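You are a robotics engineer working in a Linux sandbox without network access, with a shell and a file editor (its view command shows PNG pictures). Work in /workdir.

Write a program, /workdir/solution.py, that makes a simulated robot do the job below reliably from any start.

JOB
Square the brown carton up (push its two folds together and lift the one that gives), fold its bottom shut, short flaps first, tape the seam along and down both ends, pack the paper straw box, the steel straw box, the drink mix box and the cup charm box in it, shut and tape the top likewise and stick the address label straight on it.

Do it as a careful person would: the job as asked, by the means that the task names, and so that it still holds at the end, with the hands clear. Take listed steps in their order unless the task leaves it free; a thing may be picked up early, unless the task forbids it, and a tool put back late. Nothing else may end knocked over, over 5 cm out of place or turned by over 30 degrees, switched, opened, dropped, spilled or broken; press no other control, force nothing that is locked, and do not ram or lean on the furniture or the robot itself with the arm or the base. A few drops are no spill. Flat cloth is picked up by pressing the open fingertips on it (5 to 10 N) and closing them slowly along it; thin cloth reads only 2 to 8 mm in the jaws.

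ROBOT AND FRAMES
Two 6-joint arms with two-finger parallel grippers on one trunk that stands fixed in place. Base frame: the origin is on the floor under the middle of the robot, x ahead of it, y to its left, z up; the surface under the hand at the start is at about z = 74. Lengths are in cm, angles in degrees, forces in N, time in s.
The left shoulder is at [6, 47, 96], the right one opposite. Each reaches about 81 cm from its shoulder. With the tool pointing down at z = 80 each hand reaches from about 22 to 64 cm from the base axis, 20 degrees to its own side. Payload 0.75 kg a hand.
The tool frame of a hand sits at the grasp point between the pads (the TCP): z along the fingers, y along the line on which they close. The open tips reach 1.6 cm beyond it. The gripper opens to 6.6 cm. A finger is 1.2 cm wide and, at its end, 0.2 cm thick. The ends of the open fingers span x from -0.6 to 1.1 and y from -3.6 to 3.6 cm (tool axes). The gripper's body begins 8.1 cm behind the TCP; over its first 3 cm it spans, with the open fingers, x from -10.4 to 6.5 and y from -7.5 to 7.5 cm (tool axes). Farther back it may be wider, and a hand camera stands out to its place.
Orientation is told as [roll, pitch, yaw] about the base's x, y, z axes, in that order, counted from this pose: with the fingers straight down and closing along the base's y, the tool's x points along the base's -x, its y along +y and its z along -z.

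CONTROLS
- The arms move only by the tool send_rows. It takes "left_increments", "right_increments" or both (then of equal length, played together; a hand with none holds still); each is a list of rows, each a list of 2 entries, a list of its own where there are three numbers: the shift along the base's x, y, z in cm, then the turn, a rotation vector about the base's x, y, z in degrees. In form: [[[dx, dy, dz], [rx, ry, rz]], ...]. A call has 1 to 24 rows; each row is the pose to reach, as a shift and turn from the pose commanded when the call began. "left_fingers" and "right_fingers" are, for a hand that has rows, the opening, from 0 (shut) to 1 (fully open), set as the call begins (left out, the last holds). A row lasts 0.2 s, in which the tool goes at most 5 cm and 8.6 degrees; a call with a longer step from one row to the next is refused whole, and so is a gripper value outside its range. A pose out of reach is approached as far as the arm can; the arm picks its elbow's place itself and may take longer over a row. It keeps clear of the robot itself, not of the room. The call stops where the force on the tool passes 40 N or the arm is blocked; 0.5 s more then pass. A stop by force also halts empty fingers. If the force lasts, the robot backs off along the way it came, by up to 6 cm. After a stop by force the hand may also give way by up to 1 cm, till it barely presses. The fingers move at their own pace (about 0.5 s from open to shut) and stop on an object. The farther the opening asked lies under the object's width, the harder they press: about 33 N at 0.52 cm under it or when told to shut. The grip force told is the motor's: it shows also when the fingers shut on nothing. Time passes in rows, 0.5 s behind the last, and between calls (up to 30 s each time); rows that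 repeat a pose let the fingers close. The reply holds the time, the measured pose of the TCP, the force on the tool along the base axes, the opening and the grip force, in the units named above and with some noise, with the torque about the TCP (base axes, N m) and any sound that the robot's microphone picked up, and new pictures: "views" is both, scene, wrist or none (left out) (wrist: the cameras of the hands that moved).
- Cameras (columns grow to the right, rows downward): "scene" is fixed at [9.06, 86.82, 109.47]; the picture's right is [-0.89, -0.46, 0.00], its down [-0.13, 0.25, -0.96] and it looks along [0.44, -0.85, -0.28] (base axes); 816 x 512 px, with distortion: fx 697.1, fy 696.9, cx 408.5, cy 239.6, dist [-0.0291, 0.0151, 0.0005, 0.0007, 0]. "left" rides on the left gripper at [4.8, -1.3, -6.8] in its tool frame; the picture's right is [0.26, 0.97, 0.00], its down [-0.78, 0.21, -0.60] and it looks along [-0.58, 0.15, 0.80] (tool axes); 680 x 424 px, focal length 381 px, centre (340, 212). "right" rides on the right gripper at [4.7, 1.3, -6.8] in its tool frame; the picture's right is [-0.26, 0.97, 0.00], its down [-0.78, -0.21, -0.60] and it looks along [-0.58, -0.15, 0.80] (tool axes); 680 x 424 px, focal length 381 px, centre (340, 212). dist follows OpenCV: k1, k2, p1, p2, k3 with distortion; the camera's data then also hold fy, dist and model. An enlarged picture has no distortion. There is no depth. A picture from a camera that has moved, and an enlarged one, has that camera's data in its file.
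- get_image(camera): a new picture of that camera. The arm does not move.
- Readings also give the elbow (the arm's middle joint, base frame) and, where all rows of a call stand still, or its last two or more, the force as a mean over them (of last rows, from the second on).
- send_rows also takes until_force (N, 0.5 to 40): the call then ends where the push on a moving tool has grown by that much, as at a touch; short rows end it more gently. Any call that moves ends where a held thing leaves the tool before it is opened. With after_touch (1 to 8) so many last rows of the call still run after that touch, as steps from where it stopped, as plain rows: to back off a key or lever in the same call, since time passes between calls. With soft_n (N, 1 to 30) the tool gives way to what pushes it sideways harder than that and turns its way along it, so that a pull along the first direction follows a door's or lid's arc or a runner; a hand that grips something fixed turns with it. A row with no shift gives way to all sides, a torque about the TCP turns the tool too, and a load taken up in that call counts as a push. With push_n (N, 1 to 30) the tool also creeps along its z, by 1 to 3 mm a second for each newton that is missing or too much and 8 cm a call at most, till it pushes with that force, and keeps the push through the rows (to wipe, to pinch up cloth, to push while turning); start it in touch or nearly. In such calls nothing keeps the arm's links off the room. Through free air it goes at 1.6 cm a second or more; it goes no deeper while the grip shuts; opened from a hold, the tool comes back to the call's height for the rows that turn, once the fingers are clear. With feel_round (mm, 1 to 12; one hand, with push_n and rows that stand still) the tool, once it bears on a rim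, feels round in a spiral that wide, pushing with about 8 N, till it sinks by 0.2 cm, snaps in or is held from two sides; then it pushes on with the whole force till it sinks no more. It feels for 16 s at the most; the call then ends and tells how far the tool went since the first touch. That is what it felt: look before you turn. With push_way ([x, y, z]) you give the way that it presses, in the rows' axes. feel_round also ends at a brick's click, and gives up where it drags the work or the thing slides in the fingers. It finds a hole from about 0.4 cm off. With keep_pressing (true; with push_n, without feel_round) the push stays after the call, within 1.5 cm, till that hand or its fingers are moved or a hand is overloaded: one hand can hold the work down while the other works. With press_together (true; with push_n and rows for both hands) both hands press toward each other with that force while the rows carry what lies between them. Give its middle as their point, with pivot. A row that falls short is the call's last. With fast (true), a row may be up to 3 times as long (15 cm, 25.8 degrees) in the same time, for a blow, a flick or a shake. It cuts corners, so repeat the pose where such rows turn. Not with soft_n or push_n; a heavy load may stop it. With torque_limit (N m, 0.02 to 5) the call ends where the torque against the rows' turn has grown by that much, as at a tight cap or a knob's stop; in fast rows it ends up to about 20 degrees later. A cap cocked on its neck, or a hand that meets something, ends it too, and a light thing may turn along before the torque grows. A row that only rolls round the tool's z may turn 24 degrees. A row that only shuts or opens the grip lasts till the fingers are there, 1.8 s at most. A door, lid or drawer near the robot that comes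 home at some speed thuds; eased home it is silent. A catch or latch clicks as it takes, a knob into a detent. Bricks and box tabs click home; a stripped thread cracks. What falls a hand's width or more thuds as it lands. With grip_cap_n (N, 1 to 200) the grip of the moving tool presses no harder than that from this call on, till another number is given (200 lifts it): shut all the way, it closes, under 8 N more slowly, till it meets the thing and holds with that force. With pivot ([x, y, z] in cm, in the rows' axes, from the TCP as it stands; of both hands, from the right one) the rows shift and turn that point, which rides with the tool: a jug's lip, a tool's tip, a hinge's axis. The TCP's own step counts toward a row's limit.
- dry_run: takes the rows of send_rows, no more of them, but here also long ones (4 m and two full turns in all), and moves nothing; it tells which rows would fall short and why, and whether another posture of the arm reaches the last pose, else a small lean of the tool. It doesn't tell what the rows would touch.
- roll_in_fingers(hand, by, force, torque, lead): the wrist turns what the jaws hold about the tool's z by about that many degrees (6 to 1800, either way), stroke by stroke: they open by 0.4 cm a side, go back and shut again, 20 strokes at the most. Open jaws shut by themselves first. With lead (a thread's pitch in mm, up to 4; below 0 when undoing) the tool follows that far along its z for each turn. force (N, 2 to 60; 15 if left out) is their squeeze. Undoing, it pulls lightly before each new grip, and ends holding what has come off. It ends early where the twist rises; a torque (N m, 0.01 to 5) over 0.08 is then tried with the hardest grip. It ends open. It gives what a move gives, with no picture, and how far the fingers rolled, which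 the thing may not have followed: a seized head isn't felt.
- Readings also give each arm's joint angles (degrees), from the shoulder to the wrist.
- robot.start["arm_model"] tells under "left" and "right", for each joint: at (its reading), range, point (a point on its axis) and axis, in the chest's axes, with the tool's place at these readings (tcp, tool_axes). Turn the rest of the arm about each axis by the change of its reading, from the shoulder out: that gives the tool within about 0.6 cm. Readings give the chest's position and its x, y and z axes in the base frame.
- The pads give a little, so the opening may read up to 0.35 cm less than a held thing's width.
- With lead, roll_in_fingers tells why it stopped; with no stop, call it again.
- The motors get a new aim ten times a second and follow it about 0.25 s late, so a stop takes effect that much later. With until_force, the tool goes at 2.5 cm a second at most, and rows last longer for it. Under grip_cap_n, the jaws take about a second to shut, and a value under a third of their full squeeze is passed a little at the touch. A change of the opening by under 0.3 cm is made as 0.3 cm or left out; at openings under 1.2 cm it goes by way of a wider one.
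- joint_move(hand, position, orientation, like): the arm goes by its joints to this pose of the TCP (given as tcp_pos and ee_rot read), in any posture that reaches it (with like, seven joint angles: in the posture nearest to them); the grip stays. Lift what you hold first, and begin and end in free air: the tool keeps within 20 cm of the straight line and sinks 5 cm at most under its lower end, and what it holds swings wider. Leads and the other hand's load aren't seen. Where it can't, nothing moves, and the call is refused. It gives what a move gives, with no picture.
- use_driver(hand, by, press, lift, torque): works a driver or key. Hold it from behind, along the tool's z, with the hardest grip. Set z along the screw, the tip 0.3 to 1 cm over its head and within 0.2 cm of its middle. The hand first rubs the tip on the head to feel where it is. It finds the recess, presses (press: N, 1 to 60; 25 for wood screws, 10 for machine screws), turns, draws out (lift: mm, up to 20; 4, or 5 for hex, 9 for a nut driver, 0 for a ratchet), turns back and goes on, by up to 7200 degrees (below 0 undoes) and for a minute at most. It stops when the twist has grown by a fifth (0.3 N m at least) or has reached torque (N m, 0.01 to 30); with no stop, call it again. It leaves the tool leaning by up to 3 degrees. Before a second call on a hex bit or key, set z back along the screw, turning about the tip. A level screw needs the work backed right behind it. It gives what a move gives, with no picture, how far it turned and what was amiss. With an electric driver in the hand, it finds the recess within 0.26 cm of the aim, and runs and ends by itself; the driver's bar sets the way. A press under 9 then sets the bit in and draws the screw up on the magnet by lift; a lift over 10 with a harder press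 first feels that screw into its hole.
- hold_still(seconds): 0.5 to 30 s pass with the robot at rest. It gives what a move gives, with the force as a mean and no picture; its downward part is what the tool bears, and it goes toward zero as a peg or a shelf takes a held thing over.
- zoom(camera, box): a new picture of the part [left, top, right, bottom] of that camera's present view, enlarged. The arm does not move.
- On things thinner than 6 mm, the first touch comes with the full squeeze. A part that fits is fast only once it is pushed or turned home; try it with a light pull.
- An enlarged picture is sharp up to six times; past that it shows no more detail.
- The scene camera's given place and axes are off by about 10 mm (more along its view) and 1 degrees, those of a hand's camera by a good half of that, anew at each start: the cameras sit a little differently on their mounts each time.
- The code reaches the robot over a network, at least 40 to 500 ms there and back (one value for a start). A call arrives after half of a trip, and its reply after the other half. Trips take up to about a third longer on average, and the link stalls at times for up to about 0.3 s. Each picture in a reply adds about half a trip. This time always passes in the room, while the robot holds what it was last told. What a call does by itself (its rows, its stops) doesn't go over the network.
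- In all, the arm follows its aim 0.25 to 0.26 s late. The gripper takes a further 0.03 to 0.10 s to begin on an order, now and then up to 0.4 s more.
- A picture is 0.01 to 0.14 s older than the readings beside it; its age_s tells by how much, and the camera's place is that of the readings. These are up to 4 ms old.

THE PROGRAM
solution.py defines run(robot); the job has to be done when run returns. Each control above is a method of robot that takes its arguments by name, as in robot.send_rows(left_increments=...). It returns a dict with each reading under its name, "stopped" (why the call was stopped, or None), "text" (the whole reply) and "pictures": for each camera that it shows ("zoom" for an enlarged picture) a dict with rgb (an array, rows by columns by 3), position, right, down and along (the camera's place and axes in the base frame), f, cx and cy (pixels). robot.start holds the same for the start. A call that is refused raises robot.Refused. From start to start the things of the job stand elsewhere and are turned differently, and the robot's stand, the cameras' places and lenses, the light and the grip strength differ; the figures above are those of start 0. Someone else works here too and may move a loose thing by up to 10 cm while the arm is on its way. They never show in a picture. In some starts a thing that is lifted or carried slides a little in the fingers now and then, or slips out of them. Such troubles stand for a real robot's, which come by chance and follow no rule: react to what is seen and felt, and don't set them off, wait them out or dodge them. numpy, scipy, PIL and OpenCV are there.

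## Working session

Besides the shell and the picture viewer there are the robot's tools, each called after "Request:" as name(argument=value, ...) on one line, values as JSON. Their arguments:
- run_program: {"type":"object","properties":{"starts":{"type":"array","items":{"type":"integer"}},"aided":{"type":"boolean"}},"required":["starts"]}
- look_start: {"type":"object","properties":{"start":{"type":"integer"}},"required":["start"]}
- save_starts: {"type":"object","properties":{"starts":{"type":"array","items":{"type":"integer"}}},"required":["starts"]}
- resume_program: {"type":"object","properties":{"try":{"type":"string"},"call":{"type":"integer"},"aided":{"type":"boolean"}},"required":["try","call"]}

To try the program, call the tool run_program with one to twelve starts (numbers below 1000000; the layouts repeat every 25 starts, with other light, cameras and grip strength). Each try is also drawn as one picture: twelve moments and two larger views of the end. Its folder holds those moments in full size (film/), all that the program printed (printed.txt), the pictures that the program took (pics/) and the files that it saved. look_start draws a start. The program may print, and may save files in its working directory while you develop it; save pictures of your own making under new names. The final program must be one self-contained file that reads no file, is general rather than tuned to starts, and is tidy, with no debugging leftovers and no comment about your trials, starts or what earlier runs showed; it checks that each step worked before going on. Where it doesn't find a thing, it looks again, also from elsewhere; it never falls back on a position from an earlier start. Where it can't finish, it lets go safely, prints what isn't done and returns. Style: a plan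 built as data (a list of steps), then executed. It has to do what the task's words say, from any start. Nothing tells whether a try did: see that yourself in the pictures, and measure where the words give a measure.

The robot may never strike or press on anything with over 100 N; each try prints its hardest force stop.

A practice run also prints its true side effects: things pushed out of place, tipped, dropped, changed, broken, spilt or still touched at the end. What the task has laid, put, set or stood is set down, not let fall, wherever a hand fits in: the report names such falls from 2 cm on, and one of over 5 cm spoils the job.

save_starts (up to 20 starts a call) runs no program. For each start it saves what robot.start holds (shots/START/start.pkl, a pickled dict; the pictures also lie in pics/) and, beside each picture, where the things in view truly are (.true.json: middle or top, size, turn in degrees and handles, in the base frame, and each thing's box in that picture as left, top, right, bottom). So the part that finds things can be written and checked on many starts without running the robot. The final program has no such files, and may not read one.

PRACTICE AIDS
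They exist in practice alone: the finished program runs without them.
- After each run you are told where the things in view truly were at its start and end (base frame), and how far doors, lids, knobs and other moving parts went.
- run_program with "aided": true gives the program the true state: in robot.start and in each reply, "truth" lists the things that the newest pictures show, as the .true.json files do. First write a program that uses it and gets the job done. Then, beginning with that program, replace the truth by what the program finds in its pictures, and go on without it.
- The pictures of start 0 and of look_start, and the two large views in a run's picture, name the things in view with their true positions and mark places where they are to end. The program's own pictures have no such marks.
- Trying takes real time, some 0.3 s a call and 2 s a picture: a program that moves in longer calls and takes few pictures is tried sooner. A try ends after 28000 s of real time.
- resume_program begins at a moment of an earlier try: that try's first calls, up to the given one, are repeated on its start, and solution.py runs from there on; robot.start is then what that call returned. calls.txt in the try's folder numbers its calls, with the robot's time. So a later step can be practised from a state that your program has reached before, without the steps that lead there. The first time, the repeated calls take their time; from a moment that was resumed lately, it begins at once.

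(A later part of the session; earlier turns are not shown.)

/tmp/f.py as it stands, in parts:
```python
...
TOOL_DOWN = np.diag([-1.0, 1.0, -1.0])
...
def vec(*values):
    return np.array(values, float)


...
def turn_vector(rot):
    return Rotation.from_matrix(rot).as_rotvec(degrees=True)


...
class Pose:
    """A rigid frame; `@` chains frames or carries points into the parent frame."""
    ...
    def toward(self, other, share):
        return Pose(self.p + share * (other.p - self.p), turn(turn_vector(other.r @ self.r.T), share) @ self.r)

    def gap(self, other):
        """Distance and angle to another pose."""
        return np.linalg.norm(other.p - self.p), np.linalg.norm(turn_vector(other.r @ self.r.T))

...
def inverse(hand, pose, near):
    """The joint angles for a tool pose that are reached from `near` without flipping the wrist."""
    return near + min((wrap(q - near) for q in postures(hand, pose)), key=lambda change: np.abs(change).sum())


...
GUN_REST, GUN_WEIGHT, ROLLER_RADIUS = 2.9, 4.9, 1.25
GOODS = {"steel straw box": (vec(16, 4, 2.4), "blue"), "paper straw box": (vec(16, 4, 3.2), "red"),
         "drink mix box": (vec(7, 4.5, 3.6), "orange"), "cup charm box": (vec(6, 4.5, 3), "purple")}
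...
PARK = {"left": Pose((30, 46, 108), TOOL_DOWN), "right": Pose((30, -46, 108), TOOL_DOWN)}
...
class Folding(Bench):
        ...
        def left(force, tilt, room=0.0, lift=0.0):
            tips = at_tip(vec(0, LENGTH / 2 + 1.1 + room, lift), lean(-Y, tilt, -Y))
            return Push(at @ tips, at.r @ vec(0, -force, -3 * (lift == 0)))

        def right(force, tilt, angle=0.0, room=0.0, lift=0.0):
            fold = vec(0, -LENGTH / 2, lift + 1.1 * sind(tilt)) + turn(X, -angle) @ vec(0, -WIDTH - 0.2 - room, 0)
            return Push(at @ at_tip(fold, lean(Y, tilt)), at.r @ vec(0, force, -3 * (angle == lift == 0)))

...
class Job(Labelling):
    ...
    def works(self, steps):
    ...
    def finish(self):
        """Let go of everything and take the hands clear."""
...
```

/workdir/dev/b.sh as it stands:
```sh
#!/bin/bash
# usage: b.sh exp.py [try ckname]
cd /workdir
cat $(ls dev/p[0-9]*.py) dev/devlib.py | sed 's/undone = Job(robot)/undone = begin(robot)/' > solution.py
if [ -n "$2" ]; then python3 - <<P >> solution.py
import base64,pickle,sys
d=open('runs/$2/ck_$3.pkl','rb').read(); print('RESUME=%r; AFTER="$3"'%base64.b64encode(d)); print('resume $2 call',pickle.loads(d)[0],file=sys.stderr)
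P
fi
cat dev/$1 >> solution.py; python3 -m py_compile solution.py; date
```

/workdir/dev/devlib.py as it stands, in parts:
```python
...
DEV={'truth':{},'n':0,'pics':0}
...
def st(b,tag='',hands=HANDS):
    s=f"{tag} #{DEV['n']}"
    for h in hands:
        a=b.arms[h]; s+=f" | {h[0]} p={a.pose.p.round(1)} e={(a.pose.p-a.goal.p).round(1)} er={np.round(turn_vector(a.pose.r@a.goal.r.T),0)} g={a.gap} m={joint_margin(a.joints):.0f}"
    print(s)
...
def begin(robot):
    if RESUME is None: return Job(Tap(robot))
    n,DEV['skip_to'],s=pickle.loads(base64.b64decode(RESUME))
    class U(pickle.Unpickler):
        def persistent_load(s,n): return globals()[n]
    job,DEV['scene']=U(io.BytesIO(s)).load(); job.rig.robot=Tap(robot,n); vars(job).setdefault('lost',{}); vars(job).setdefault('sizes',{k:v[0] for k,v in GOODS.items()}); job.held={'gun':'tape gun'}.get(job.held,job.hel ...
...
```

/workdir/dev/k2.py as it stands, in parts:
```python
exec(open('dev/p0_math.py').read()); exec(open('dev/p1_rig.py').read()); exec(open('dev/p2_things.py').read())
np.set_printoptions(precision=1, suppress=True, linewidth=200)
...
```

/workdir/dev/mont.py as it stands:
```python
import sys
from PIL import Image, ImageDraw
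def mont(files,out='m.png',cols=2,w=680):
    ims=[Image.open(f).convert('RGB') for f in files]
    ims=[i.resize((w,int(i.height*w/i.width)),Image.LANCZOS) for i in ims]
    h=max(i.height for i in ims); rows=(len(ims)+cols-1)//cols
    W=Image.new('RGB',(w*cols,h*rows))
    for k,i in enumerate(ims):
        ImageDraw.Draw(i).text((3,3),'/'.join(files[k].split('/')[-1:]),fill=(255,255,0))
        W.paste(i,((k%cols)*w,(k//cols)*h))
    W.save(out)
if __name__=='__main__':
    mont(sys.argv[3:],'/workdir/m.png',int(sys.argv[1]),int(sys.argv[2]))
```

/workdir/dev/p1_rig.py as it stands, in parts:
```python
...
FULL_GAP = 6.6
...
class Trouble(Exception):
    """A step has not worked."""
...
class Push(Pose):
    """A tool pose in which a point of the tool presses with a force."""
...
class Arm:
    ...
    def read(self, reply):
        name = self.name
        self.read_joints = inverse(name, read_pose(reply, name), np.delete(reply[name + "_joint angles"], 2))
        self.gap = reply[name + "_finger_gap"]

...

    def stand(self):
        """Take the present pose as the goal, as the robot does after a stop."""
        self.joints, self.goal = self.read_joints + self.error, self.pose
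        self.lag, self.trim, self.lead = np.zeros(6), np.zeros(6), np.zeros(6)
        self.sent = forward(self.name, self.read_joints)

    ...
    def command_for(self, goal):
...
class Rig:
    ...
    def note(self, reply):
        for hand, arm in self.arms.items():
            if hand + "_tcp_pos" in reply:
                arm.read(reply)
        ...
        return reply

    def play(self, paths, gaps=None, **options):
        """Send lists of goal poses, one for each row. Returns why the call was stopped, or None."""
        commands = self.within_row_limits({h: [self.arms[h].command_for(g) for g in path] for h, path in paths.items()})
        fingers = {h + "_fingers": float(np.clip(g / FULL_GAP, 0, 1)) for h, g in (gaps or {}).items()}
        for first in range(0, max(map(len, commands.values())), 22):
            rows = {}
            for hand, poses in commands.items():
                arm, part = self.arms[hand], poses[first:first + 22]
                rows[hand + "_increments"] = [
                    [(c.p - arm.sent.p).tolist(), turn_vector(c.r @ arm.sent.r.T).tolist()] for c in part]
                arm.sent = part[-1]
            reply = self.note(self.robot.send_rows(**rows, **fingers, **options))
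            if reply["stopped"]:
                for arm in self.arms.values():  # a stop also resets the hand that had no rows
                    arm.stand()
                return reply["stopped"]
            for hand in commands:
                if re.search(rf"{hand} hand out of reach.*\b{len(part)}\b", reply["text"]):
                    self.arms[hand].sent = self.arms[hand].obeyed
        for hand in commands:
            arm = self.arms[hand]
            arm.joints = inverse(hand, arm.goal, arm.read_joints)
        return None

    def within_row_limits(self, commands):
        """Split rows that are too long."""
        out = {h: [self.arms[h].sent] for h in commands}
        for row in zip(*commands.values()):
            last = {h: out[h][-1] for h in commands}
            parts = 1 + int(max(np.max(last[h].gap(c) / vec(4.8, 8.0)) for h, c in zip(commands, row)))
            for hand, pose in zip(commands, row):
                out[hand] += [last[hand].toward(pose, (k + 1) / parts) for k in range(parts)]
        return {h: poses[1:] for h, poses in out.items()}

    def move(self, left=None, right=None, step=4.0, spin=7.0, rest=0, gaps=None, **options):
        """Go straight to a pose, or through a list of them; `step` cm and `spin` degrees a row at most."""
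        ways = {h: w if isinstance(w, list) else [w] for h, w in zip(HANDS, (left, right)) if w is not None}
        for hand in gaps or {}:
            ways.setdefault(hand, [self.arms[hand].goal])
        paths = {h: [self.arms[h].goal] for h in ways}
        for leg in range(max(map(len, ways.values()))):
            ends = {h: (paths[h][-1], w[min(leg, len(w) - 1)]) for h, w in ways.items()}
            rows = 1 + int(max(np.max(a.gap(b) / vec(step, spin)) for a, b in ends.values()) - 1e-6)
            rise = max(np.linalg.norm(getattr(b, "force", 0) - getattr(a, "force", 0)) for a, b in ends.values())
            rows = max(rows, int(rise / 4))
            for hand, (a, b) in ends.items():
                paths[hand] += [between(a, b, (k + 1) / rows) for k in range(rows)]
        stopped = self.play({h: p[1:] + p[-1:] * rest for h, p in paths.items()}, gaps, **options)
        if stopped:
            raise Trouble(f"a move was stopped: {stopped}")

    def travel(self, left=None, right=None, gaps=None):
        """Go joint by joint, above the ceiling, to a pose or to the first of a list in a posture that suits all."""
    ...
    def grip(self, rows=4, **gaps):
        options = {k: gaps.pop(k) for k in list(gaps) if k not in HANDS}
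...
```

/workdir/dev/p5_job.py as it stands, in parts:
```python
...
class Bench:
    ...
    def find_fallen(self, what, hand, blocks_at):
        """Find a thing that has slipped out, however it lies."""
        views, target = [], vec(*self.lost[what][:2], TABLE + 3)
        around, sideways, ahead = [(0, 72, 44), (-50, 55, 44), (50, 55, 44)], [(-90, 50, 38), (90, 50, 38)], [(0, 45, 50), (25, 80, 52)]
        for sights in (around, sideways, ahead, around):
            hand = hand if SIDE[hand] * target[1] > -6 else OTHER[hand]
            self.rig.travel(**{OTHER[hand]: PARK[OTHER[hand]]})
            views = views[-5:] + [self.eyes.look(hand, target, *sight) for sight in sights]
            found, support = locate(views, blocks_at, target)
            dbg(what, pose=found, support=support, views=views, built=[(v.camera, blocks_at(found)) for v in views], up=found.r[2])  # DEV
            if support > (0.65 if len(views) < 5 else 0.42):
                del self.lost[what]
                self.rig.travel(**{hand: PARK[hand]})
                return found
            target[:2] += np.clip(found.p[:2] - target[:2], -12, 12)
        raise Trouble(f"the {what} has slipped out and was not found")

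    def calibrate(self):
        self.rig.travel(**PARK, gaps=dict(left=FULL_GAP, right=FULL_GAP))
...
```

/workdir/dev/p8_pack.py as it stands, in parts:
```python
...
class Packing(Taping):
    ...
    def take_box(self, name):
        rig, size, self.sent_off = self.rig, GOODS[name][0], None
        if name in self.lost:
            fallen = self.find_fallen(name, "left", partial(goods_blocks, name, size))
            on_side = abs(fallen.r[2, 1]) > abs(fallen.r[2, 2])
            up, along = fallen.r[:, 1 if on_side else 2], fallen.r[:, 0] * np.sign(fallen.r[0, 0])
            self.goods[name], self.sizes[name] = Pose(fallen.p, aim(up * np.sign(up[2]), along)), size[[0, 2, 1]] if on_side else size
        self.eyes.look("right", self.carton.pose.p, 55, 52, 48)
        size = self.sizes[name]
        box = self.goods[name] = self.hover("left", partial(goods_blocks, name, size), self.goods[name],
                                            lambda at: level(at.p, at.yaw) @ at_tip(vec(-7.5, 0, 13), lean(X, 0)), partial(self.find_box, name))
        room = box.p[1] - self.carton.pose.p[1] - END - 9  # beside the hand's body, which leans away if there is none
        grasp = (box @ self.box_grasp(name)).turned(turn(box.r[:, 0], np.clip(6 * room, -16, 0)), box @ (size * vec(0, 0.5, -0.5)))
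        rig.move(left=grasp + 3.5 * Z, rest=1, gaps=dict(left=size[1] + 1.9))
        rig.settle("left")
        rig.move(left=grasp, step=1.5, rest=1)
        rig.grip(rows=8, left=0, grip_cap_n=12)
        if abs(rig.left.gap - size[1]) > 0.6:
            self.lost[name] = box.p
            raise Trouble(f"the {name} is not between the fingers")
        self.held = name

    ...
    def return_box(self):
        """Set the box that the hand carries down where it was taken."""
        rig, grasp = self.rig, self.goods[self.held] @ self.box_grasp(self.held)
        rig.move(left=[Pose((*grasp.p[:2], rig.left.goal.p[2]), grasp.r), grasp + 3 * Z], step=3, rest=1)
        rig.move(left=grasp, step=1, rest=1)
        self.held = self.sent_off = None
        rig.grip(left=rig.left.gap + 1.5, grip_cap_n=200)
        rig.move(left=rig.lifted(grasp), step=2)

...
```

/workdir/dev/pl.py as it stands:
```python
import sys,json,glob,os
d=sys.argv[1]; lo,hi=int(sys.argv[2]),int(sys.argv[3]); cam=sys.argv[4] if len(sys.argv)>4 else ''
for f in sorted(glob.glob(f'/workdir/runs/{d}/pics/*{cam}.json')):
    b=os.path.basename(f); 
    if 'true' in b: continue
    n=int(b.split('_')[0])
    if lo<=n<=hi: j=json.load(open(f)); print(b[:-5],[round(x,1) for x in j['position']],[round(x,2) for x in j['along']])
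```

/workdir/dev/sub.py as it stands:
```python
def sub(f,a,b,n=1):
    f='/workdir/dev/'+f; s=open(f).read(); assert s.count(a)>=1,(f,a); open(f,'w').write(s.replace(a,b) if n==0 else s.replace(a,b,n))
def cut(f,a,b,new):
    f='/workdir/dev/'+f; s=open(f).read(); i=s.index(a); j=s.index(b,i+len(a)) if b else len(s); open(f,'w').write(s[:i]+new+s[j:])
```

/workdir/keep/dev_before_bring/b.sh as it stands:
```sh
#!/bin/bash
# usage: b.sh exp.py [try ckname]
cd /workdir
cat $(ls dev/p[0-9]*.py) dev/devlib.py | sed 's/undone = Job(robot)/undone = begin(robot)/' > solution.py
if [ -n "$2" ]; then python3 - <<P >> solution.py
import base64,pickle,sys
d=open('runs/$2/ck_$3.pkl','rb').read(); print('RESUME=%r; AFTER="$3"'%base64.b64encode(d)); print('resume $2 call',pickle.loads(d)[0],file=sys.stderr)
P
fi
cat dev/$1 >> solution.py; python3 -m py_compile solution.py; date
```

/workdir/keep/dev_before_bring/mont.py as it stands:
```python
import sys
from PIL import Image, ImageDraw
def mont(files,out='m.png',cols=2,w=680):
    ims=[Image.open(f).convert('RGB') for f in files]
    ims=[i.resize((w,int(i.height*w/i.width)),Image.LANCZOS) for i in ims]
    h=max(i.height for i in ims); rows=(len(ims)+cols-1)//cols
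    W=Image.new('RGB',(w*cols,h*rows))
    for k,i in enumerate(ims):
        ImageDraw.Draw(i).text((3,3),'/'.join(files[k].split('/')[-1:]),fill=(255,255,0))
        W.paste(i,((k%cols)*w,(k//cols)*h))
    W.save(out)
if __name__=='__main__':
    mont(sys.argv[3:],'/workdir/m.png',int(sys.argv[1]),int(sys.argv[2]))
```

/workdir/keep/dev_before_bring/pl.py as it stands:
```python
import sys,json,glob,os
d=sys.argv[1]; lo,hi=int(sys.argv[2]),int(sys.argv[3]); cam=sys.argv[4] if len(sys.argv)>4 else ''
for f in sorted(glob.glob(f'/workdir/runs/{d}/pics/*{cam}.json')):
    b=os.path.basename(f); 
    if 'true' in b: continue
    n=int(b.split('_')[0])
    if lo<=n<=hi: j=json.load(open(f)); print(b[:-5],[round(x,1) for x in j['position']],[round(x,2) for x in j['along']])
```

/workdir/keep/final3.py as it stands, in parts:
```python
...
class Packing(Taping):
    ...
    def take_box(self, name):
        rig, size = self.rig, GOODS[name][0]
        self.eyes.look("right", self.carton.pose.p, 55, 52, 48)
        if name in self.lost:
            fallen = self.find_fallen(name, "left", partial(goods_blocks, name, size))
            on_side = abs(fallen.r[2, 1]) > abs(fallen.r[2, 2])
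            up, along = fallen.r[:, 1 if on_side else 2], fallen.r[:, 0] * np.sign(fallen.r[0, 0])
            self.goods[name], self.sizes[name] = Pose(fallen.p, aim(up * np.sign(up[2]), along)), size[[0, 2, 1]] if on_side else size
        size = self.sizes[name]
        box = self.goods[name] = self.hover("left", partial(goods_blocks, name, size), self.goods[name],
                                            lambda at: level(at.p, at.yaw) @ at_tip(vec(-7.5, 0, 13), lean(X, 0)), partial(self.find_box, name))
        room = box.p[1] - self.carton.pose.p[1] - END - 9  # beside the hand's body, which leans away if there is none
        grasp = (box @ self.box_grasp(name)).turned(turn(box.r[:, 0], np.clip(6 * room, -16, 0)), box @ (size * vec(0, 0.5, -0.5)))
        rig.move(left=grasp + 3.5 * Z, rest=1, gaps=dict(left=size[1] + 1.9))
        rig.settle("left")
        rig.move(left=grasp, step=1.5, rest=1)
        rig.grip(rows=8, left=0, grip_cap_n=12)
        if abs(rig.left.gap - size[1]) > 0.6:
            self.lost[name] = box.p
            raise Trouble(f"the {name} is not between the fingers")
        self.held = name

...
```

Request:
resume_program(try="120_start3018", call=257, aided=true)

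```text
start 3018: the program ran to its end; ended at 777 s after 84 calls; force stops 0; side effects: parcel gun on the floor; picture: runs/124_start3018/film.png
truly, at the start (base frame, cm): brown carton middle [44.0, 4.0, 74.2], turned -90.0 degrees; paper straw box middle [42.5, 44.0, 76.0], turned 2.0 degrees; brown carton inside top [39.8, 4.0, 81.3], turned -90.0 degrees; steel straw box middle [42.9, 36.8, 75.6], turned 2.0 degrees; drink mix box middle [48.4, 29.6, 76.2], turned 2.0 degrees; cup charm box middle [38.0, 29.2, 75.9], turned 2.0 degrees; address label middle [52.9, -26.5, 81.5], turned -85.0 degrees; white goods tray middle [42.9, 36.7, 74.6], turned -88.0 degrees; brown carton back bottom flap middle [35.7, -10.0, 75.1], turned to 0.0 degrees (shut 90.0, open 0.0); brown carton front bottom flap middle [35.7, 4.0, 74.2], turned to 0.0 degrees (shut 90.0, open 0.0); brown carton left bottom flap middle [36.1, 7.5, 74.8], turned to 0.0 degrees (shut 90.0, open 0.0); brown carton back wall middle [44.0, -10.0, 75.1], turned to 178.0 degrees (shut 90.0, open 0.0); brown carton left wall middle [44.0, 7.5, 74.8], turned to 2.0 degrees (shut 90.0, open 0.0); brown carton back top flap middle [52.4, -10.0, 75.1], turned to 0.0 degrees (shut 90.0, open 0.0); brown carton left top flap middle [52.0, 7.5, 74.8], turned to 0.0 degrees (shut 90.0, open 0.0); brown carton front top flap middle [52.4, 4.0, 74.2], turned to 0.0 degrees (shut 90.0, open 0.0)
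truly, at the end (base frame, cm): brown carton middle [31.1, -17.6, 85.9], turned -90.0 degrees; paper straw box middle [42.5, 44.0, 76.0], turned 2.0 degrees; brown carton inside top [38.3, -17.6, 90.1], turned -90.0 degrees; steel straw box middle [42.9, 36.8, 75.6], turned 2.0 degrees; drink mix box middle [48.4, 29.6, 76.2], turned 2.0 degrees; cup charm box middle [38.0, 29.2, 75.9], turned 2.0 degrees; address label middle [52.9, -26.5, 81.5], turned -85.0 degrees; brown carton right bottom flap middle [38.2, -24.7, 90.3], turned to 90.0 degrees (shut 90.0, open 0.0); brown carton right wall middle [38.3, -28.3, 85.9], turned to 90.1 degrees (shut 90.0, open 0.0); brown carton front bottom flap middle [34.7, -17.6, 90.7], turned to 90.3 degrees (shut 90.0, open 0.0); brown carton back bottom flap middle [41.9, -17.6, 90.7], turned to 90.3 degrees (shut 90.0, open 0.0); brown carton right top flap middle [38.2, -28.3, 77.9], turned to 0.0 degrees (shut 90.0, open 0.0); white goods tray middle [42.9, 36.7, 74.6], turned -88.0 degrees; brown carton back wall middle [45.5, -17.6, 85.9], turned to 89.9 degrees (shut 90.0, open 0.0); brown carton left bottom flap middle [38.3, -10.5, 90.3], turned to 90.0 degrees (shut 90.0, open 0.0); brown carton front top flap middle [31.1, -17.6, 77.5], turned to 1.0 degrees (shut 90.0, open 0.0)
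truly, parts that move: brown carton back bottom flap turns from 90 (shut) to 0 (open) degrees: 0 at the start, 0 to 90.3 on the way, 90.3 at the end; brown carton front bottom flap turns from 90 (shut) to 0 (open) degrees: 0 at the start, 0 to 90.3 on the way, 90.3 at the end; brown carton left bottom flap turns from 90 (shut) to 0 (open) degrees: 0 at the start, 0 to 90 on the way, 90 at the end; brown carton back wall turns from 90 (shut) to 0 (open) degrees: 178 at the start, 89.9 to 178 on the way, 89.9 at the end; brown carton left wall turns from 90 (shut) to 0 (open) degrees: 2 at the start, 2 to 90.1 on the way, 90.1 at the end; brown carton back top flap turns from 90 (shut) to 0 (open) degrees: 0 at the start, 0 to 1.3 on the way, 1.2 at the end; brown carton left top flap turns from 90 (shut) to 0 (open) degrees: 0 at the start, 0 to 0 on the way, 0 at the end; brown carton front top flap turns from 90 (shut) to 0 (open) degrees: 0 at the start, 0 to 3.9 on the way, 1 at the end
== withdraw #255 cpu=0
  RESYNC left (np.float64(1.918324287392493), np.float64(1.929955800734972))
   >> #262 right hand out of reach, approached as far as the arm can: row 1 (row 1: the arm is stretched; short by 2.7 cm and 1.0 degrees)
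   >> #269 heard: thud
  RESYNC right (np.float64(44.87784117677253), np.float64(20.45222514010528))
tape gun #273 sup=0.00 p=[ 33.9 -28.   76.9] yaw=28.6  err=[ 13.2 -22.6  -8.4] -41.4
tape gun #275 sup=0.02 p=[ 49.4 -29.8  76.9] yaw=5.0  err=[ 28.7 -24.4  -8.4] 25.0
tape gun #277 sup=0.00 p=[ 31.1 -28.   76.9] yaw=40.4  err=[ 10.4 -22.6  -8.4] -29.6
  the tape gun was not found
TROUBLE #277 the tape gun was not found
  true p=[ 38.  -19.4  85.9] yaw=84 ez=-1.00 o=90 b=90,90,90,90
== withdraw #278 cpu=2
== review #282 cpu=2
carton #286 sup=0.72 p=[ 38.2 -19.6  85.8] yaw=84 ez=-1.00 o=89 b=88,100,93,90 ERR=[ 0.3 -0.2 -0.1][0. 0. 0.] o-1 lb10
== slide_carton -18 #286 cpu=8
glance #290 sup=0.78 p=[ 38.2 -19.5  85.8] yaw=84 ez=-1.00 o=90 b=88,100,93,90 ERR=[ 0.2 -0.1 -0.1][ 0.  0. -0.] o-0 lb10
carton #305 sup=0.71 p=[ 38.5 -17.9  85.8] yaw=90 ez=-1.00 o=89 b=88,100,93,90 ERR=[ 0.3 -0.3 -0.1][-0. -0.  0.] o-1 lb10
== take_gun #305 cpu=9
tape gun #314 sup=0.01 p=[ 68.9 -44.1  97. ] yaw=4.6  err=[ 48.2 -38.7  11.7] 24.6 up=[0.02 0.71 0.7 ]
tape gun #321 sup=0.00 p=[ 80.3 -63.9  97.5] yaw=0.0  err=[ 59.6 -58.5  12.2] 20.0 up=[0. 1. 0.]
tape gun #326 sup=0.01 p=[ 32.5 -71.1  92.4] yaw=-167.3  err=[ 11.8 -65.7   7.1] 32.7 up=[-0.02 -0.71  0.7 ]
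tape gun #333 sup=0.00 p=[ 45.3 -85.5  88.3] yaw=-0.2  err=[ 24.6 -80.1   3. ] 19.8 up=[ 0.01 -0.71 -0.71]
  the tape gun has slipped out and was not found
TROUBLE #333 the tape gun has slipped out and was not found
== withdraw #334 cpu=37
== park #338 cpu=38
```

```bash
cd /workdir; head -24 runs/124_start3018/calls.txt | tr '\n' ';'; echo; tail -22 runs/124_start3018/calls.txt | head -3; ls runs/124_start3018 runs/124_start3018/film; python3 dev/pl.py 124_start3018 0 400 | head; python3 dev/mont.py 4 400 runs/124_start3018/film/0[0-3]*.png
```

```text
1 4.9 s send_rows;2 9.4 s send_rows;3 9.6 s get_image;4 15.4 s send_rows;5 18.3 s send_rows;6 18.5 s get_image;7 23.0 s send_rows;8 23.2 s get_image;9 27.9 s send_rows;10 28.1 s get_image;11 33.4 s send_rows;12 36.5 s send_rows;13 36.7 s get_image;14 40.7 s send_rows;15 41.0 s get_image;16 46.2 s send_rows;17 46.4 s get_image;18 51.6 s send_rows;19 53.8 s send_rows;20 54.0 s get_image;21 59.2 s send_rows;22 60.4 s send_rows;23 65.7 s send_rows;24 66.8 s send_rows;
320 715.5 s get_image
321 720.7 s send_rows
322 722.0 s send_rows
runs/124_start3018:
calls.txt
ck_0255_withdraw.pkl
ck_0278_withdraw.pkl
ck_0282_review.pkl
ck_0286_slide_carton.pkl
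ck_0305_take_gun.pkl
ck_0334_withdraw.pkl
ck_0338_park.pkl
film
film.png
pics
printed.txt
solution.py
v0273_001_tape.jpg
v0273_tape.pkl
v0275_002_tape.jpg
v0275_tape.pkl
v0277_003_tape.jpg
v0277_tape.pkl
v0286_004_carton.jpg
v0286_005_carton.jpg
v0286_carton.pkl
v0290_006_glance.jpg
v0290_007_glance.jpg
v0290_glance.pkl
v0305_008_carton.jpg
v0305_009_carton.jpg
v0305_carton.pkl
v0314_010_tape.jpg
v0314_011_tape.jpg
v0314_012_tape.jpg
v0314_tape.pkl
v0321_013_tape.jpg
v0321_014_tape.jpg
v0321_015_tape.jpg
v0321_016_tape.jpg
v0321_017_tape.jpg
v0321_tape.pkl
v0326_018_tape.jpg
v0326_019_tape.jpg
v0326_020_tape.jpg
v0326_021_tape.jpg
v0326_022_tape.jpg
v0326_023_tape.jpg
v0326_024_tape.jpg
v0326_tape.pkl
v0333_025_tape.jpg
v0333_026_tape.jpg
v0333_027_tape.jpg
v0333_028_tape.jpg
v0333_029_tape.jpg
v0333_030_tape.jpg
v0333_031_tape.jpg
v0333_032_tape.jpg
v0333_tape.pkl
x0278_trouble.jpg
x0334_trouble.jpg

runs/124_start3018/film:
00_569s.png
01_601s.png
02_601s.png
03_634s.png
04_634s.png
05_671s.png
06_671s.png
07_708s.png
08_708s.png
09_749s.png
10_749s.png
11_777s.png
322_right [34.5, -42.7, 115.0] [0.28, -0.06, -0.96]
324_right [26.2, -33.3, 110.1] [0.49, -0.3, -0.82]
326_right [24.6, -53.2, 113.3] [0.51, 0.19, -0.84]
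327_zoom [-2.7, 114.5, 133.9] [0.35, -0.84, -0.4]
334_left [21.2, 6.4, 123.1] [0.46, -0.42, -0.78]
336_right [20.2, -41.5, 123.9] [0.44, 0.54, -0.72]
339_left [39.4, 4.4, 102.5] [0.05, -0.98, -0.2]
340_right [34.4, -43.1, 102.7] [0.25, 0.96, -0.14]
354_left [21.1, 6.2, 124.0] [0.32, -0.45, -0.83]
356_right [20.5, -41.9, 123.5] [0.34, 0.6, -0.72]
```

View /workdir/m.png

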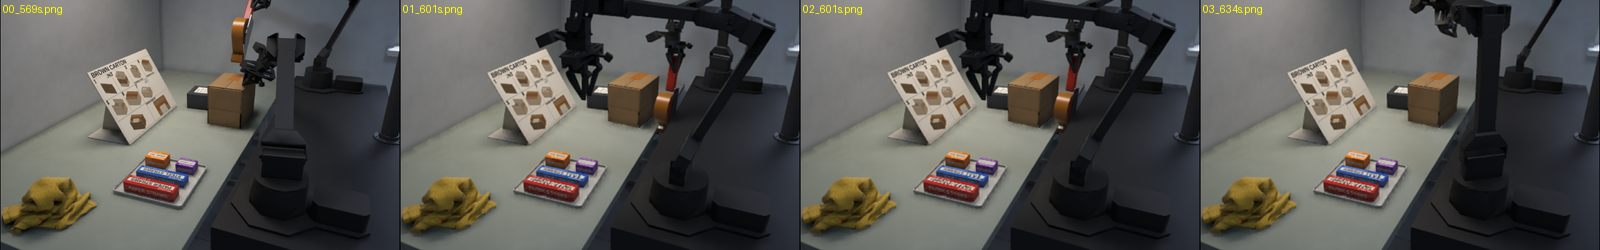

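```bash
cd /workdir && sed -n 252,278p runs/124_start3018/calls.txt | tr '\n' ';'; echo; grep -h ">> #" runs/1[01]*/log.txt | grep "out of reach" | sed 's/>> #[0-9]*//' | cut -c1-190 | awk '{$1=$1};1' | sed 's/short by.*//' | sort | uniq -c | sort -rn | head -14
```

```text
252 564.2 s send_rows;253 566.5 s send_rows;254 569.5 s send_rows;255 574.4 s send_rows;256 575.8 s send_rows;257 577.3 s send_rows;258 578.6 s send_rows;259 580.1 s send_rows;260 582.2 s send_rows;261 587.3 s send_rows;262 588.8 s send_rows;263 590.0 s send_rows;264 590.9 s send_rows;265 591.8 s send_rows;266 592.9 s send_rows;267 594.0 s send_rows;268 595.8 s send_rows;269 600.9 s send_rows;270 603.1 s send_rows;271 605.6 s send_rows;272 607.3 s send_rows;273 611.0 s send_rows;274 614.0 s send_rows;275 614.2 s get_image;276 617.2 s send_rows;277 617.4 s get_image;278 621.5 s send_rows;
      8 right hand out of reach, approached as far as the arm can: row 1 (row 1: the arm would meet the robot's body; 
      4 left hand out of reach, approached as far as the arm can: row 2 (row 2: joint 6 at its end (1 is at the shoulder); 
      4 left hand out of reach, approached as far as the arm can: row 1 (row 1: joint 6 at its end (1 is at the shoulder); 
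      2 right hand out of reach, approached as far as the arm can: row 2 (row 2: the arm would meet the robot's body; 
      2 left hand out of reach, approached as far as the arm can: row 7 (row 7: joint 5 at its end (1 is at the shoulder); 
      2 left hand out of reach, approached as far as the arm can: row 4 (row 4: joint 5 at its end (1 is at the shoulder); 
      2 left hand out of reach, approached as far as the arm can: row 3 (row 3: joint 6 at its end (1 is at the shoulder); 
      2 left hand out of reach, approached as far as the arm can: row 2 (row 2: joint 5 at its end (1 is at the shoulder); 
      2 left hand out of reach, approached as far as the arm can: row 1 (row 1: joint 5, 6 at its end (1 is at the shoulder); 
      2 left hand out of reach, approached as far as the arm can: row 1 (row 1: joint 5 at its end (1 is at the shoulder); 
      1 right hand out of reach, approached as far as the arm can: row 8 (row 8: joint 5 at its end (1 is at the shoulder); 
      1 right hand out of reach, approached as far as the arm can: row 3 (row 3: the arm would meet the robot's body; 
      1 right hand out of reach, approached as far as the arm can: row 2 (row 2: joint 5 at its end (1 is at the shoulder); 
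      1 right hand out of reach, approached as far as the arm can: row 10 (row 10: the arm is stretched; 
```

```bash
cd /workdir && python3 - <<'E'
exec(open('/workdir/dev/sub.py').read())
cut('p1_rig.py','''    def play(self, paths''','''    def move(self, left''','''    def play(self, paths, gaps=None, **options):
        """Send lists of goal poses, one for each row. A row that falls short ends its call, so the rest is sent anew."""
        commands = {h: [self.arms[h].command_for(g) for g in path] for h, path in paths.items()}
        fingers = {h + "_fingers": float(np.clip(g / FULL_GAP, 0, 1)) for h, g in (gaps or {}).items()}
        rows, unsure = [dict(zip(commands, row)) for row in zip(*commands.values())], set()
        while rows:
            part = self.within_row_limits(rows)[:22]
            increments = {h + "_increments": [self.arms[h].increment(row[h]) for _, row in part] for h in commands}
            reply = self.note(self.robot.send_rows(**increments, **fingers, **options))
            if reply["stopped"]:
                for arm in self.arms.values():  # a stop also resets the hand that had no rows
                    arm.stand()
                raise Trouble(f"a move was stopped: {reply['stopped']}")
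            short = dict(re.findall(r"(left|right) hand out of reach\\D*(\\d+)", reply["text"]))
            done, row = part[min([len(part), *map(int, short.values())]) - 1]
            rows, unsure = rows[int(np.ceil(done) if short else done):], unsure | set(short)
            for hand in commands:
                arm = self.arms[hand]
                arm.sent = arm.obeyed if hand in (short if rows else unsure) else row[hand]
        for hand in commands:
            arm = self.arms[hand]
            arm.joints = inverse(hand, arm.goal, arm.read_joints)

    def within_row_limits(self, rows):
        """Split rows that are too long. With each part comes how many of the given rows are done by then."""
        parts, last = [], {h: self.arms[h].sent for h in rows[0]}
        for index, row in enumerate(rows):
            count = 1 + int(max(np.max(last[h].gap(row[h]) / vec(4.8, 8.0)) for h in row))
            parts += [(index + k / count, {h: last[h].toward(row[h], k / count) for h in row}) for k in range(1, count + 1)]
            last = row
        return parts

''')
sub('p1_rig.py','''        stopped = self.play({h: p[1:] + p[-1:] * rest for h, p in paths.items()}, gaps, **options)
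        if stopped:
            raise Trouble(f"a move was stopped: {stopped}")
''','''        self.play({h: p[1:] + p[-1:] * rest for h, p in paths.items()}, gaps, **options)
''')
sub('p1_rig.py','''    def stand(self):''','''    def increment(self, command):
        """The row that leads from the last command to another."""
        return [(command.p - self.sent.p).tolist(), turn_vector(command.r @ self.sent.r.T).tolist()]

    def stand(self):''')
E
python3 dev/final.py /tmp/f.py; sed -n '/    def toward/,/def gap/p' dev/p0_math.py
cat > dev/q5.py <<'E'
DEV['quiet']=0.; DEV['tofile']=0
def run(robot):
    j=begin(robot); DEV['skip_to']=None; r=j.rig
    for a in r.arms.values(): a.stand()
    r.right.load=(10*Z,GUN_WEIGHT); r.heard=''
    r.right.command_for(r.right.pose); r.right.sent=r.right.obeyed
    r.left.command_for(Push(r.left.pose,-23*Z)); r.left.sent=r.left.obeyed
    r.grip(right=6); r.grip(right=0)
    for k in range(2):
        if j.works([("withdraw",),("review",)]) and j.works([("slide_carton",-18),("take_gun",),("put_gun",)]): break
    j.finish()
    r.move(right=[Pose((45,-30,108),TOOL_DOWN),Pose((66,-25,112),TOOL_DOWN),Pose((40,-46,108),TOOL_DOWN)],left=[Pose((40,40,108),TOOL_DOWN),Pose((45,30,110),TOOL_DOWN),Pose((30,40,108),TOOL_DOWN)],rest=1); st(r,'after short')
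    r.move(**PARK,rest=1); st(r,'park')
E
dev/b.sh q5.py 120_start3018 slip
```

```text
undefined: {}
unused top: {'run': 2008}
unused attrs: {}
unused local standoffs {'at'}
2017 lines; longest 144 ; >130: 22
    def toward(self, other, share):
        return Pose(self.p + share * (other.p - self.p), turn(turn_vector(other.r @ self.r.T), share) @ self.r)

    def gap(self, other):
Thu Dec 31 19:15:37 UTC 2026resume 120_start3018 call 255
```

Request:
resume_program(try="120_start3018", call=255, aided=true)

```text
start 3018: the program ran to its end; ended at 992 s after 129 calls; force stops 0; side effects: none; picture: runs/125_start3018/film.png
truly, at the start (base frame, cm): brown carton middle [44.0, 4.0, 74.2], turned -90.0 degrees; paper straw box middle [42.5, 44.0, 76.0], turned 2.0 degrees; brown carton inside top [39.8, 4.0, 81.3], turned -90.0 degrees; steel straw box middle [42.9, 36.8, 75.6], turned 2.0 degrees; drink mix box middle [48.4, 29.6, 76.2], turned 2.0 degrees; cup charm box middle [38.0, 29.2, 75.9], turned 2.0 degrees; address label middle [52.9, -26.5, 81.5], turned -85.0 degrees; white goods tray middle [42.9, 36.7, 74.6], turned -88.0 degrees; brown carton back bottom flap middle [35.7, -10.0, 75.1], turned to 0.0 degrees (shut 90.0, open 0.0); brown carton front bottom flap middle [35.7, 4.0, 74.2], turned to 0.0 degrees (shut 90.0, open 0.0); brown carton left bottom flap middle [36.1, 7.5, 74.8], turned to 0.0 degrees (shut 90.0, open 0.0); brown carton back wall middle [44.0, -10.0, 75.1], turned to 178.0 degrees (shut 90.0, open 0.0); brown carton left wall middle [44.0, 7.5, 74.8], turned to 2.0 degrees (shut 90.0, open 0.0); brown carton back top flap middle [52.4, -10.0, 75.1], turned to 0.0 degrees (shut 90.0, open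 0.0); brown carton left top flap middle [52.0, 7.5, 74.8], turned to 0.0 degrees (shut 90.0, open 0.0); brown carton front top flap middle [52.4, 4.0, 74.2], turned to 0.0 degrees (shut 90.0, open 0.0)
truly, at the end (base frame, cm): brown carton middle [30.7, -18.2, 85.9], turned -93.0 degrees; paper straw box middle [42.5, 44.0, 76.0], turned 2.0 degrees; brown carton inside top [37.9, -18.6, 90.1], turned -93.0 degrees; steel straw box middle [42.9, 36.8, 75.6], turned 2.0 degrees; drink mix box middle [48.7, 29.7, 76.2], turned -1.0 degrees; cup charm box middle [38.0, 29.2, 75.9], turned 2.0 degrees; address label middle [52.9, -26.5, 81.5], turned -85.0 degrees; brown carton right bottom flap middle [37.5, -25.7, 90.3], turned to 90.0 degrees (shut 90.0, open 0.0); brown carton right wall middle [37.3, -29.2, 85.9], turned to 90.1 degrees (shut 90.0, open 0.0); brown carton front bottom flap middle [34.3, -18.4, 90.7], turned to 90.3 degrees (shut 90.0, open 0.0); brown carton back bottom flap middle [41.5, -18.7, 90.7], turned to 90.3 degrees (shut 90.0, open 0.0); red tape gun middle [43.0, -43.1, 76.9], turned 4.0 degrees; brown carton right top flap middle [37.3, -29.2, 77.9], turned to 0.0 degrees (shut 90.0, open 0.0); white goods tray middle [42.9, 36.7, 74.6], turned -87.0 degrees; brown carton back wall middle [45.0, -18.9, 85.9], turned to 89.9 degrees (shut 90.0, open 0.0); brown carton left bottom flap middle [38.2, -11.4, 90.3], turned to 90.0 degrees (shut 90.0, open 0.0)
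truly, parts that move: brown carton back bottom flap turns from 90 (shut) to 0 (open) degrees: 0 at the start, 0 to 90.3 on the way, 90.3 at the end; brown carton front bottom flap turns from 90 (shut) to 0 (open) degrees: 0 at the start, 0 to 90.3 on the way, 90.3 at the end; brown carton left bottom flap turns from 90 (shut) to 0 (open) degrees: 0 at the start, 0 to 90 on the way, 90 at the end; brown carton back wall turns from 90 (shut) to 0 (open) degrees: 178 at the start, 89.9 to 178 on the way, 89.9 at the end; brown carton left wall turns from 90 (shut) to 0 (open) degrees: 2 at the start, 2 to 90.1 on the way, 90.1 at the end; brown carton back top flap turns from 90 (shut) to 0 (open) degrees: 0 at the start, 0 to 0.5 on the way, 0.5 at the end; brown carton left top flap turns from 90 (shut) to 0 (open) degrees: 0 at the start, 0 to 0.2 on the way, 0.2 at the end; brown carton front top flap turns from 90 (shut) to 0 (open) degrees: 0 at the start, 0 to 1.5 on the way, 1.3 at the end
   >> #256 heard: thud
== withdraw #257 cpu=0
== review #263 cpu=0
carton #267 sup=0.74 p=[ 38.2 -18.1  85.8] yaw=89 ez=-1.00 o=89 b=88,95,93,90 ERR=[ 0.3 -0.3 -0.1][-0. -0.  0.] o-1 lb5
== slide_carton -18 #267 cpu=5
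== take_gun #267 cpu=5
  RESYNC right (np.float64(2.226957374679141), np.float64(2.137809860072442))
tape gun #278 sup=0.21 p=[48.8 26.3 75.4] yaw=41.0  err=[ 4.8  4.5 -4.3] -26.0 up=[-0.74 -0.67 -0.08]
tape gun #284 sup=0.35 p=[44.1 21.7 80.2] yaw=-112.9  err=[ 0.1 -0.1  0.5] 0.1 up=[ 0.26 -0.96  0.03]
tape gun #290 sup=0.32 p=[51.6 35.7 74.4] yaw=64.9  err=[ 7.6 13.9 -5.3] -2.1 up=[-0.4  -0.72 -0.57]
tape gun #298 sup=0.43 p=[44.  21.9 80.5] yaw=-114.1  err=[-0.   0.1  0.8] -1.1 up=[ 0.27 -0.96 -0.01]
tape gun #317 sup=0.59 p=[39.6  1.7 79. ] yaw=-1.0  err=[ 0.3 -0.4  0.1] -1.0 up=[ 0.37 -0.93 -0.01]
tape gun #322 sup=0.50 p=[39.5  1.7 79. ] yaw=-1.1  err=[ 0.2 -0.4  0.1] -1.1 up=[ 0.37 -0.93 -0.01]
  RESYNC right (np.float64(1.5568556906916986), np.float64(0.9078743706641524))
tape gun #347 sup=0.63 p=[ 52.7 -51.7  76.5] yaw=24.3  err=[ 0.2 -0.1 -0.4] -0.7 up=[-0.02 -0.04  1.  ]
tape gun #354 sup=0.61 p=[ 52.7 -51.7  76.6] yaw=24.2  err=[ 0.2 -0.1 -0.3] -0.8 up=[-0.02 -0.03  1.  ]
hover #357 sup=0.55 p=[ 52.7 -51.7  76.6] yaw=23.6
== put_gun #365 cpu=109
tape gun #375 sup=0.59 p=[ 43.1 -43.3  76.9] yaw=3.3  err=[ 0.1 -0.2  0. ] -0.7
tape gun #377 sup=0.58 p=[ 43.1 -43.4  76.9] yaw=3.8  err=[ 0.1 -0.3  0. ] -0.2
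== withdraw #377 cpu=110
== park #381 cpu=110
after short #383 | l p=[ 29.6  40.1 107.4] e=[-0.4  0.1 -0.6] er=[ 0. -0. -1.] g=6.58 m=33 | r p=[ 40.2 -46.1 107.6] e=[ 0.2 -0.1 -0.4] er=[-1.  0. -0.] g=6.58 m=33
park #384 | l p=[ 29.5  46.  107.3] e=[-0.5 -0.  -0.7] er=[ 0.  0. -1.] g=6.58 m=32 | r p=[ 30.2 -46.1 107.6] e=[ 0.2 -0.1 -0.4] er=[-1. -0. -0.] g=6.58 m=32
```

```bash
cd /workdir && python3 - <<'E'
exec(open('/workdir/dev/sub.py').read())
sub('p8_pack.py','''        rig, size, self.sent_off = self.rig, GOODS[name][0], None
''','''        rig, size = self.rig, GOODS[name][0]
''')
sub('p8_pack.py','''        room = box.p[1]''','''        self.sent_off = None
        room = box.p[1]''')
sub('p5_job.py','''            target[:2] += np.clip(found.p[:2] - target[:2], -12, 12)
''','''            target[:2] += np.clip(found.p[:2] - target[:2], -12, 12)
            if support > 0.3:
                self.lost[what] = target.copy()
''')
E
cat > dev/q6.py <<'E'
DEV['quiet']=0.; DEV['tofile']=0
def run(robot):
    j=begin(robot); r=j.rig; D=lambda *p:Pose(p,TOOL_DOWN)
    r.travel(**PARK); st(r,'park')
    r.move(right=[D(30,-20,105),D(14,-44,100),D(30,-46,108)],left=[D(40,40,108),D(45,30,110),D(30,40,108)],rest=1); st(r,'after body')
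    r.move(**PARK,rest=1); st(r,'park')
    r.right.sent=r.right.sent-5*X
    r.move(right=[D(58,-46,108),D(30,-30,108)],left=[D(45,40,108),D(30,40,108)],rest=1); st(r,'after stretch')
    r.move(**PARK,rest=1); st(r,'park')
    r.move(right=[D(45,-46,108),D(30,-40,100)]*3,step=9,rest=1); st(r,'split rows')
    r.move(right=[D(45,-46,108),D(30,-40,100)]*4,step=2,rest=1); st(r,'long')
    r.travel(**PARK); st(r,'park')
E
dev/b.sh q6.py
```

```text
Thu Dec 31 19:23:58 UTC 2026
```

Request:
run_program(starts=[3018], aided=true)

```text
start 3018: the program ran to its end; ended at 48 s after 13 calls; force stops 0; side effects: none; picture: runs/126_start3018/film.png
truly, at the start (base frame, cm): brown carton middle [44.0, 4.0, 74.2], turned -90.0 degrees; paper straw box middle [42.5, 44.0, 76.0], turned 2.0 degrees; brown carton inside top [39.8, 4.0, 81.3], turned -90.0 degrees; steel straw box middle [42.9, 36.8, 75.6], turned 2.0 degrees; drink mix box middle [48.4, 29.6, 76.2], turned 2.0 degrees; cup charm box middle [38.0, 29.2, 75.9], turned 2.0 degrees; address label middle [52.9, -26.5, 81.5], turned -85.0 degrees; white goods tray middle [42.9, 36.7, 74.6], turned -88.0 degrees; brown carton back bottom flap middle [35.7, -10.0, 75.1], turned to 0.0 degrees (shut 90.0, open 0.0); brown carton front bottom flap middle [35.7, 4.0, 74.2], turned to 0.0 degrees (shut 90.0, open 0.0); brown carton left bottom flap middle [36.1, 7.5, 74.8], turned to 0.0 degrees (shut 90.0, open 0.0); brown carton back wall middle [44.0, -10.0, 75.1], turned to 178.0 degrees (shut 90.0, open 0.0); brown carton left wall middle [44.0, 7.5, 74.8], turned to 2.0 degrees (shut 90.0, open 0.0); brown carton back top flap middle [52.4, -10.0, 75.1], turned to 0.0 degrees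 (shut 90.0, open 0.0); brown carton left top flap middle [52.0, 7.5, 74.8], turned to 0.0 degrees (shut 90.0, open 0.0); brown carton front top flap middle [52.4, 4.0, 74.2], turned to 0.0 degrees (shut 90.0, open 0.0)
truly, at the end (base frame, cm): brown carton middle [44.0, 4.0, 74.2], turned -90.0 degrees; paper straw box middle [42.5, 44.0, 76.0], turned 2.0 degrees; brown carton inside top [39.8, 4.0, 81.3], turned -90.0 degrees; steel straw box middle [42.9, 36.8, 75.6], turned 2.0 degrees; drink mix box middle [48.4, 29.6, 76.2], turned 2.0 degrees; cup charm box middle [38.0, 29.2, 75.9], turned 2.0 degrees; address label middle [52.9, -26.5, 81.5], turned -85.0 degrees; red tape gun middle [43.0, -42.9, 76.9], turned 5.0 degrees; white goods tray middle [42.9, 36.7, 74.6], turned -88.0 degrees; label feeder middle [55.5, -26.3, 77.7], turned -85.0 degrees
truly, parts that move: brown carton back bottom flap turns from 90 (shut) to 0 (open) degrees: 0 at the start, 0 to 0 on the way, 0 at the end; brown carton front bottom flap turns from 90 (shut) to 0 (open) degrees: 0 at the start, 0 to 0 on the way, 0 at the end; brown carton left bottom flap turns from 90 (shut) to 0 (open) degrees: 0 at the start, 0 to 0 on the way, 0 at the end; brown carton back wall turns from 90 (shut) to 0 (open) degrees: 178 at the start, 178 to 178 on the way, 178 at the end; brown carton left wall turns from 90 (shut) to 0 (open) degrees: 2 at the start, 2 to 2 on the way, 2 at the end; brown carton back top flap turns from 90 (shut) to 0 (open) degrees: 0 at the start, 0 to 0 on the way, 0 at the end; brown carton left top flap turns from 90 (shut) to 0 (open) degrees: 0 at the start, 0 to 0 on the way, 0 at the end; brown carton front top flap turns from 90 (shut) to 0 (open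) degrees: 0 at the start, 0 to 0 on the way, 0 at the end
park #1 | l p=[ 29.9  45.9 108.1] e=[-0.1 -0.1  0.1] er=[-0. -0. -0.] g=6.6 m=32 | r p=[ 29.8 -46.1 107.9] e=[-0.2 -0.1 -0.1] er=[ 0. -0.  1.] g=6.6 m=32
after body #2 | l p=[ 30.   40.  108.2] e=[-0.   0.   0.2] er=[-0. -0. -0.] g=6.6 m=33 | r p=[ 30.  -46.  107.5] e=[ 0.  -0.  -0.5] er=[0. 0. 1.] g=6.6 m=32
park #3 | l p=[ 29.9  46.  108.2] e=[-0.1 -0.   0.2] er=[ 0. -0.  0.] g=6.6 m=32 | r p=[ 30.  -46.  107.6] e=[ 0.  -0.  -0.3] er=[0. 0. 1.] g=6.6 m=32
   >> #4 right hand out of reach, approached as far as the arm can: row 7 (row 7: the arm is stretched; short by 1.6 cm and 0.0 degrees)
after stretch #5 | l p=[ 29.9  40.1 108. ] e=[-0.1  0.1  0. ] er=[-0. -0.  0.] g=6.6 m=33 | r p=[ 30.2 -30.5 107.8] e=[ 0.2 -0.5 -0.2] er=[ 0. -0.  0.] g=6.6 m=33
park #6 | l p=[ 30.  46. 108.] e=[-0. -0.  0.] er=[-0. -0. -0.] g=6.6 m=32 | r p=[ 29.7 -46.  108. ] e=[-0.3  0.  -0. ] er=[-0. -0.  0.] g=6.6 m=32
split rows #8 | l p=[ 29.8  46.  107.9] e=[-0.2 -0.  -0.1] er=[-0.  0. -0.] g=6.6 m=32 | r p=[ 29.9 -40.   99.9] e=[-0.1 -0.  -0.1] er=[-0. -0.  0.] g=6.6 m=48
long #12 | l p=[ 29.8  46.  107.9] e=[-0.2  0.  -0.1] er=[-0.  0. -0.] g=6.6 m=32 | r p=[ 29.9 -39.9  99.9] e=[-0.1  0.1 -0.1] er=[-0.  0.  0.] g=6.6 m=48
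park #13 | l p=[ 29.8  46.  107.9] e=[-0.2  0.  -0.1] er=[-0.  0. -0.] g=6.6 m=32 | r p=[ 29.8 -46.  108. ] e=[-0.2  0.  -0. ] er=[-0.  0.  0.] g=6.6 m=32
```

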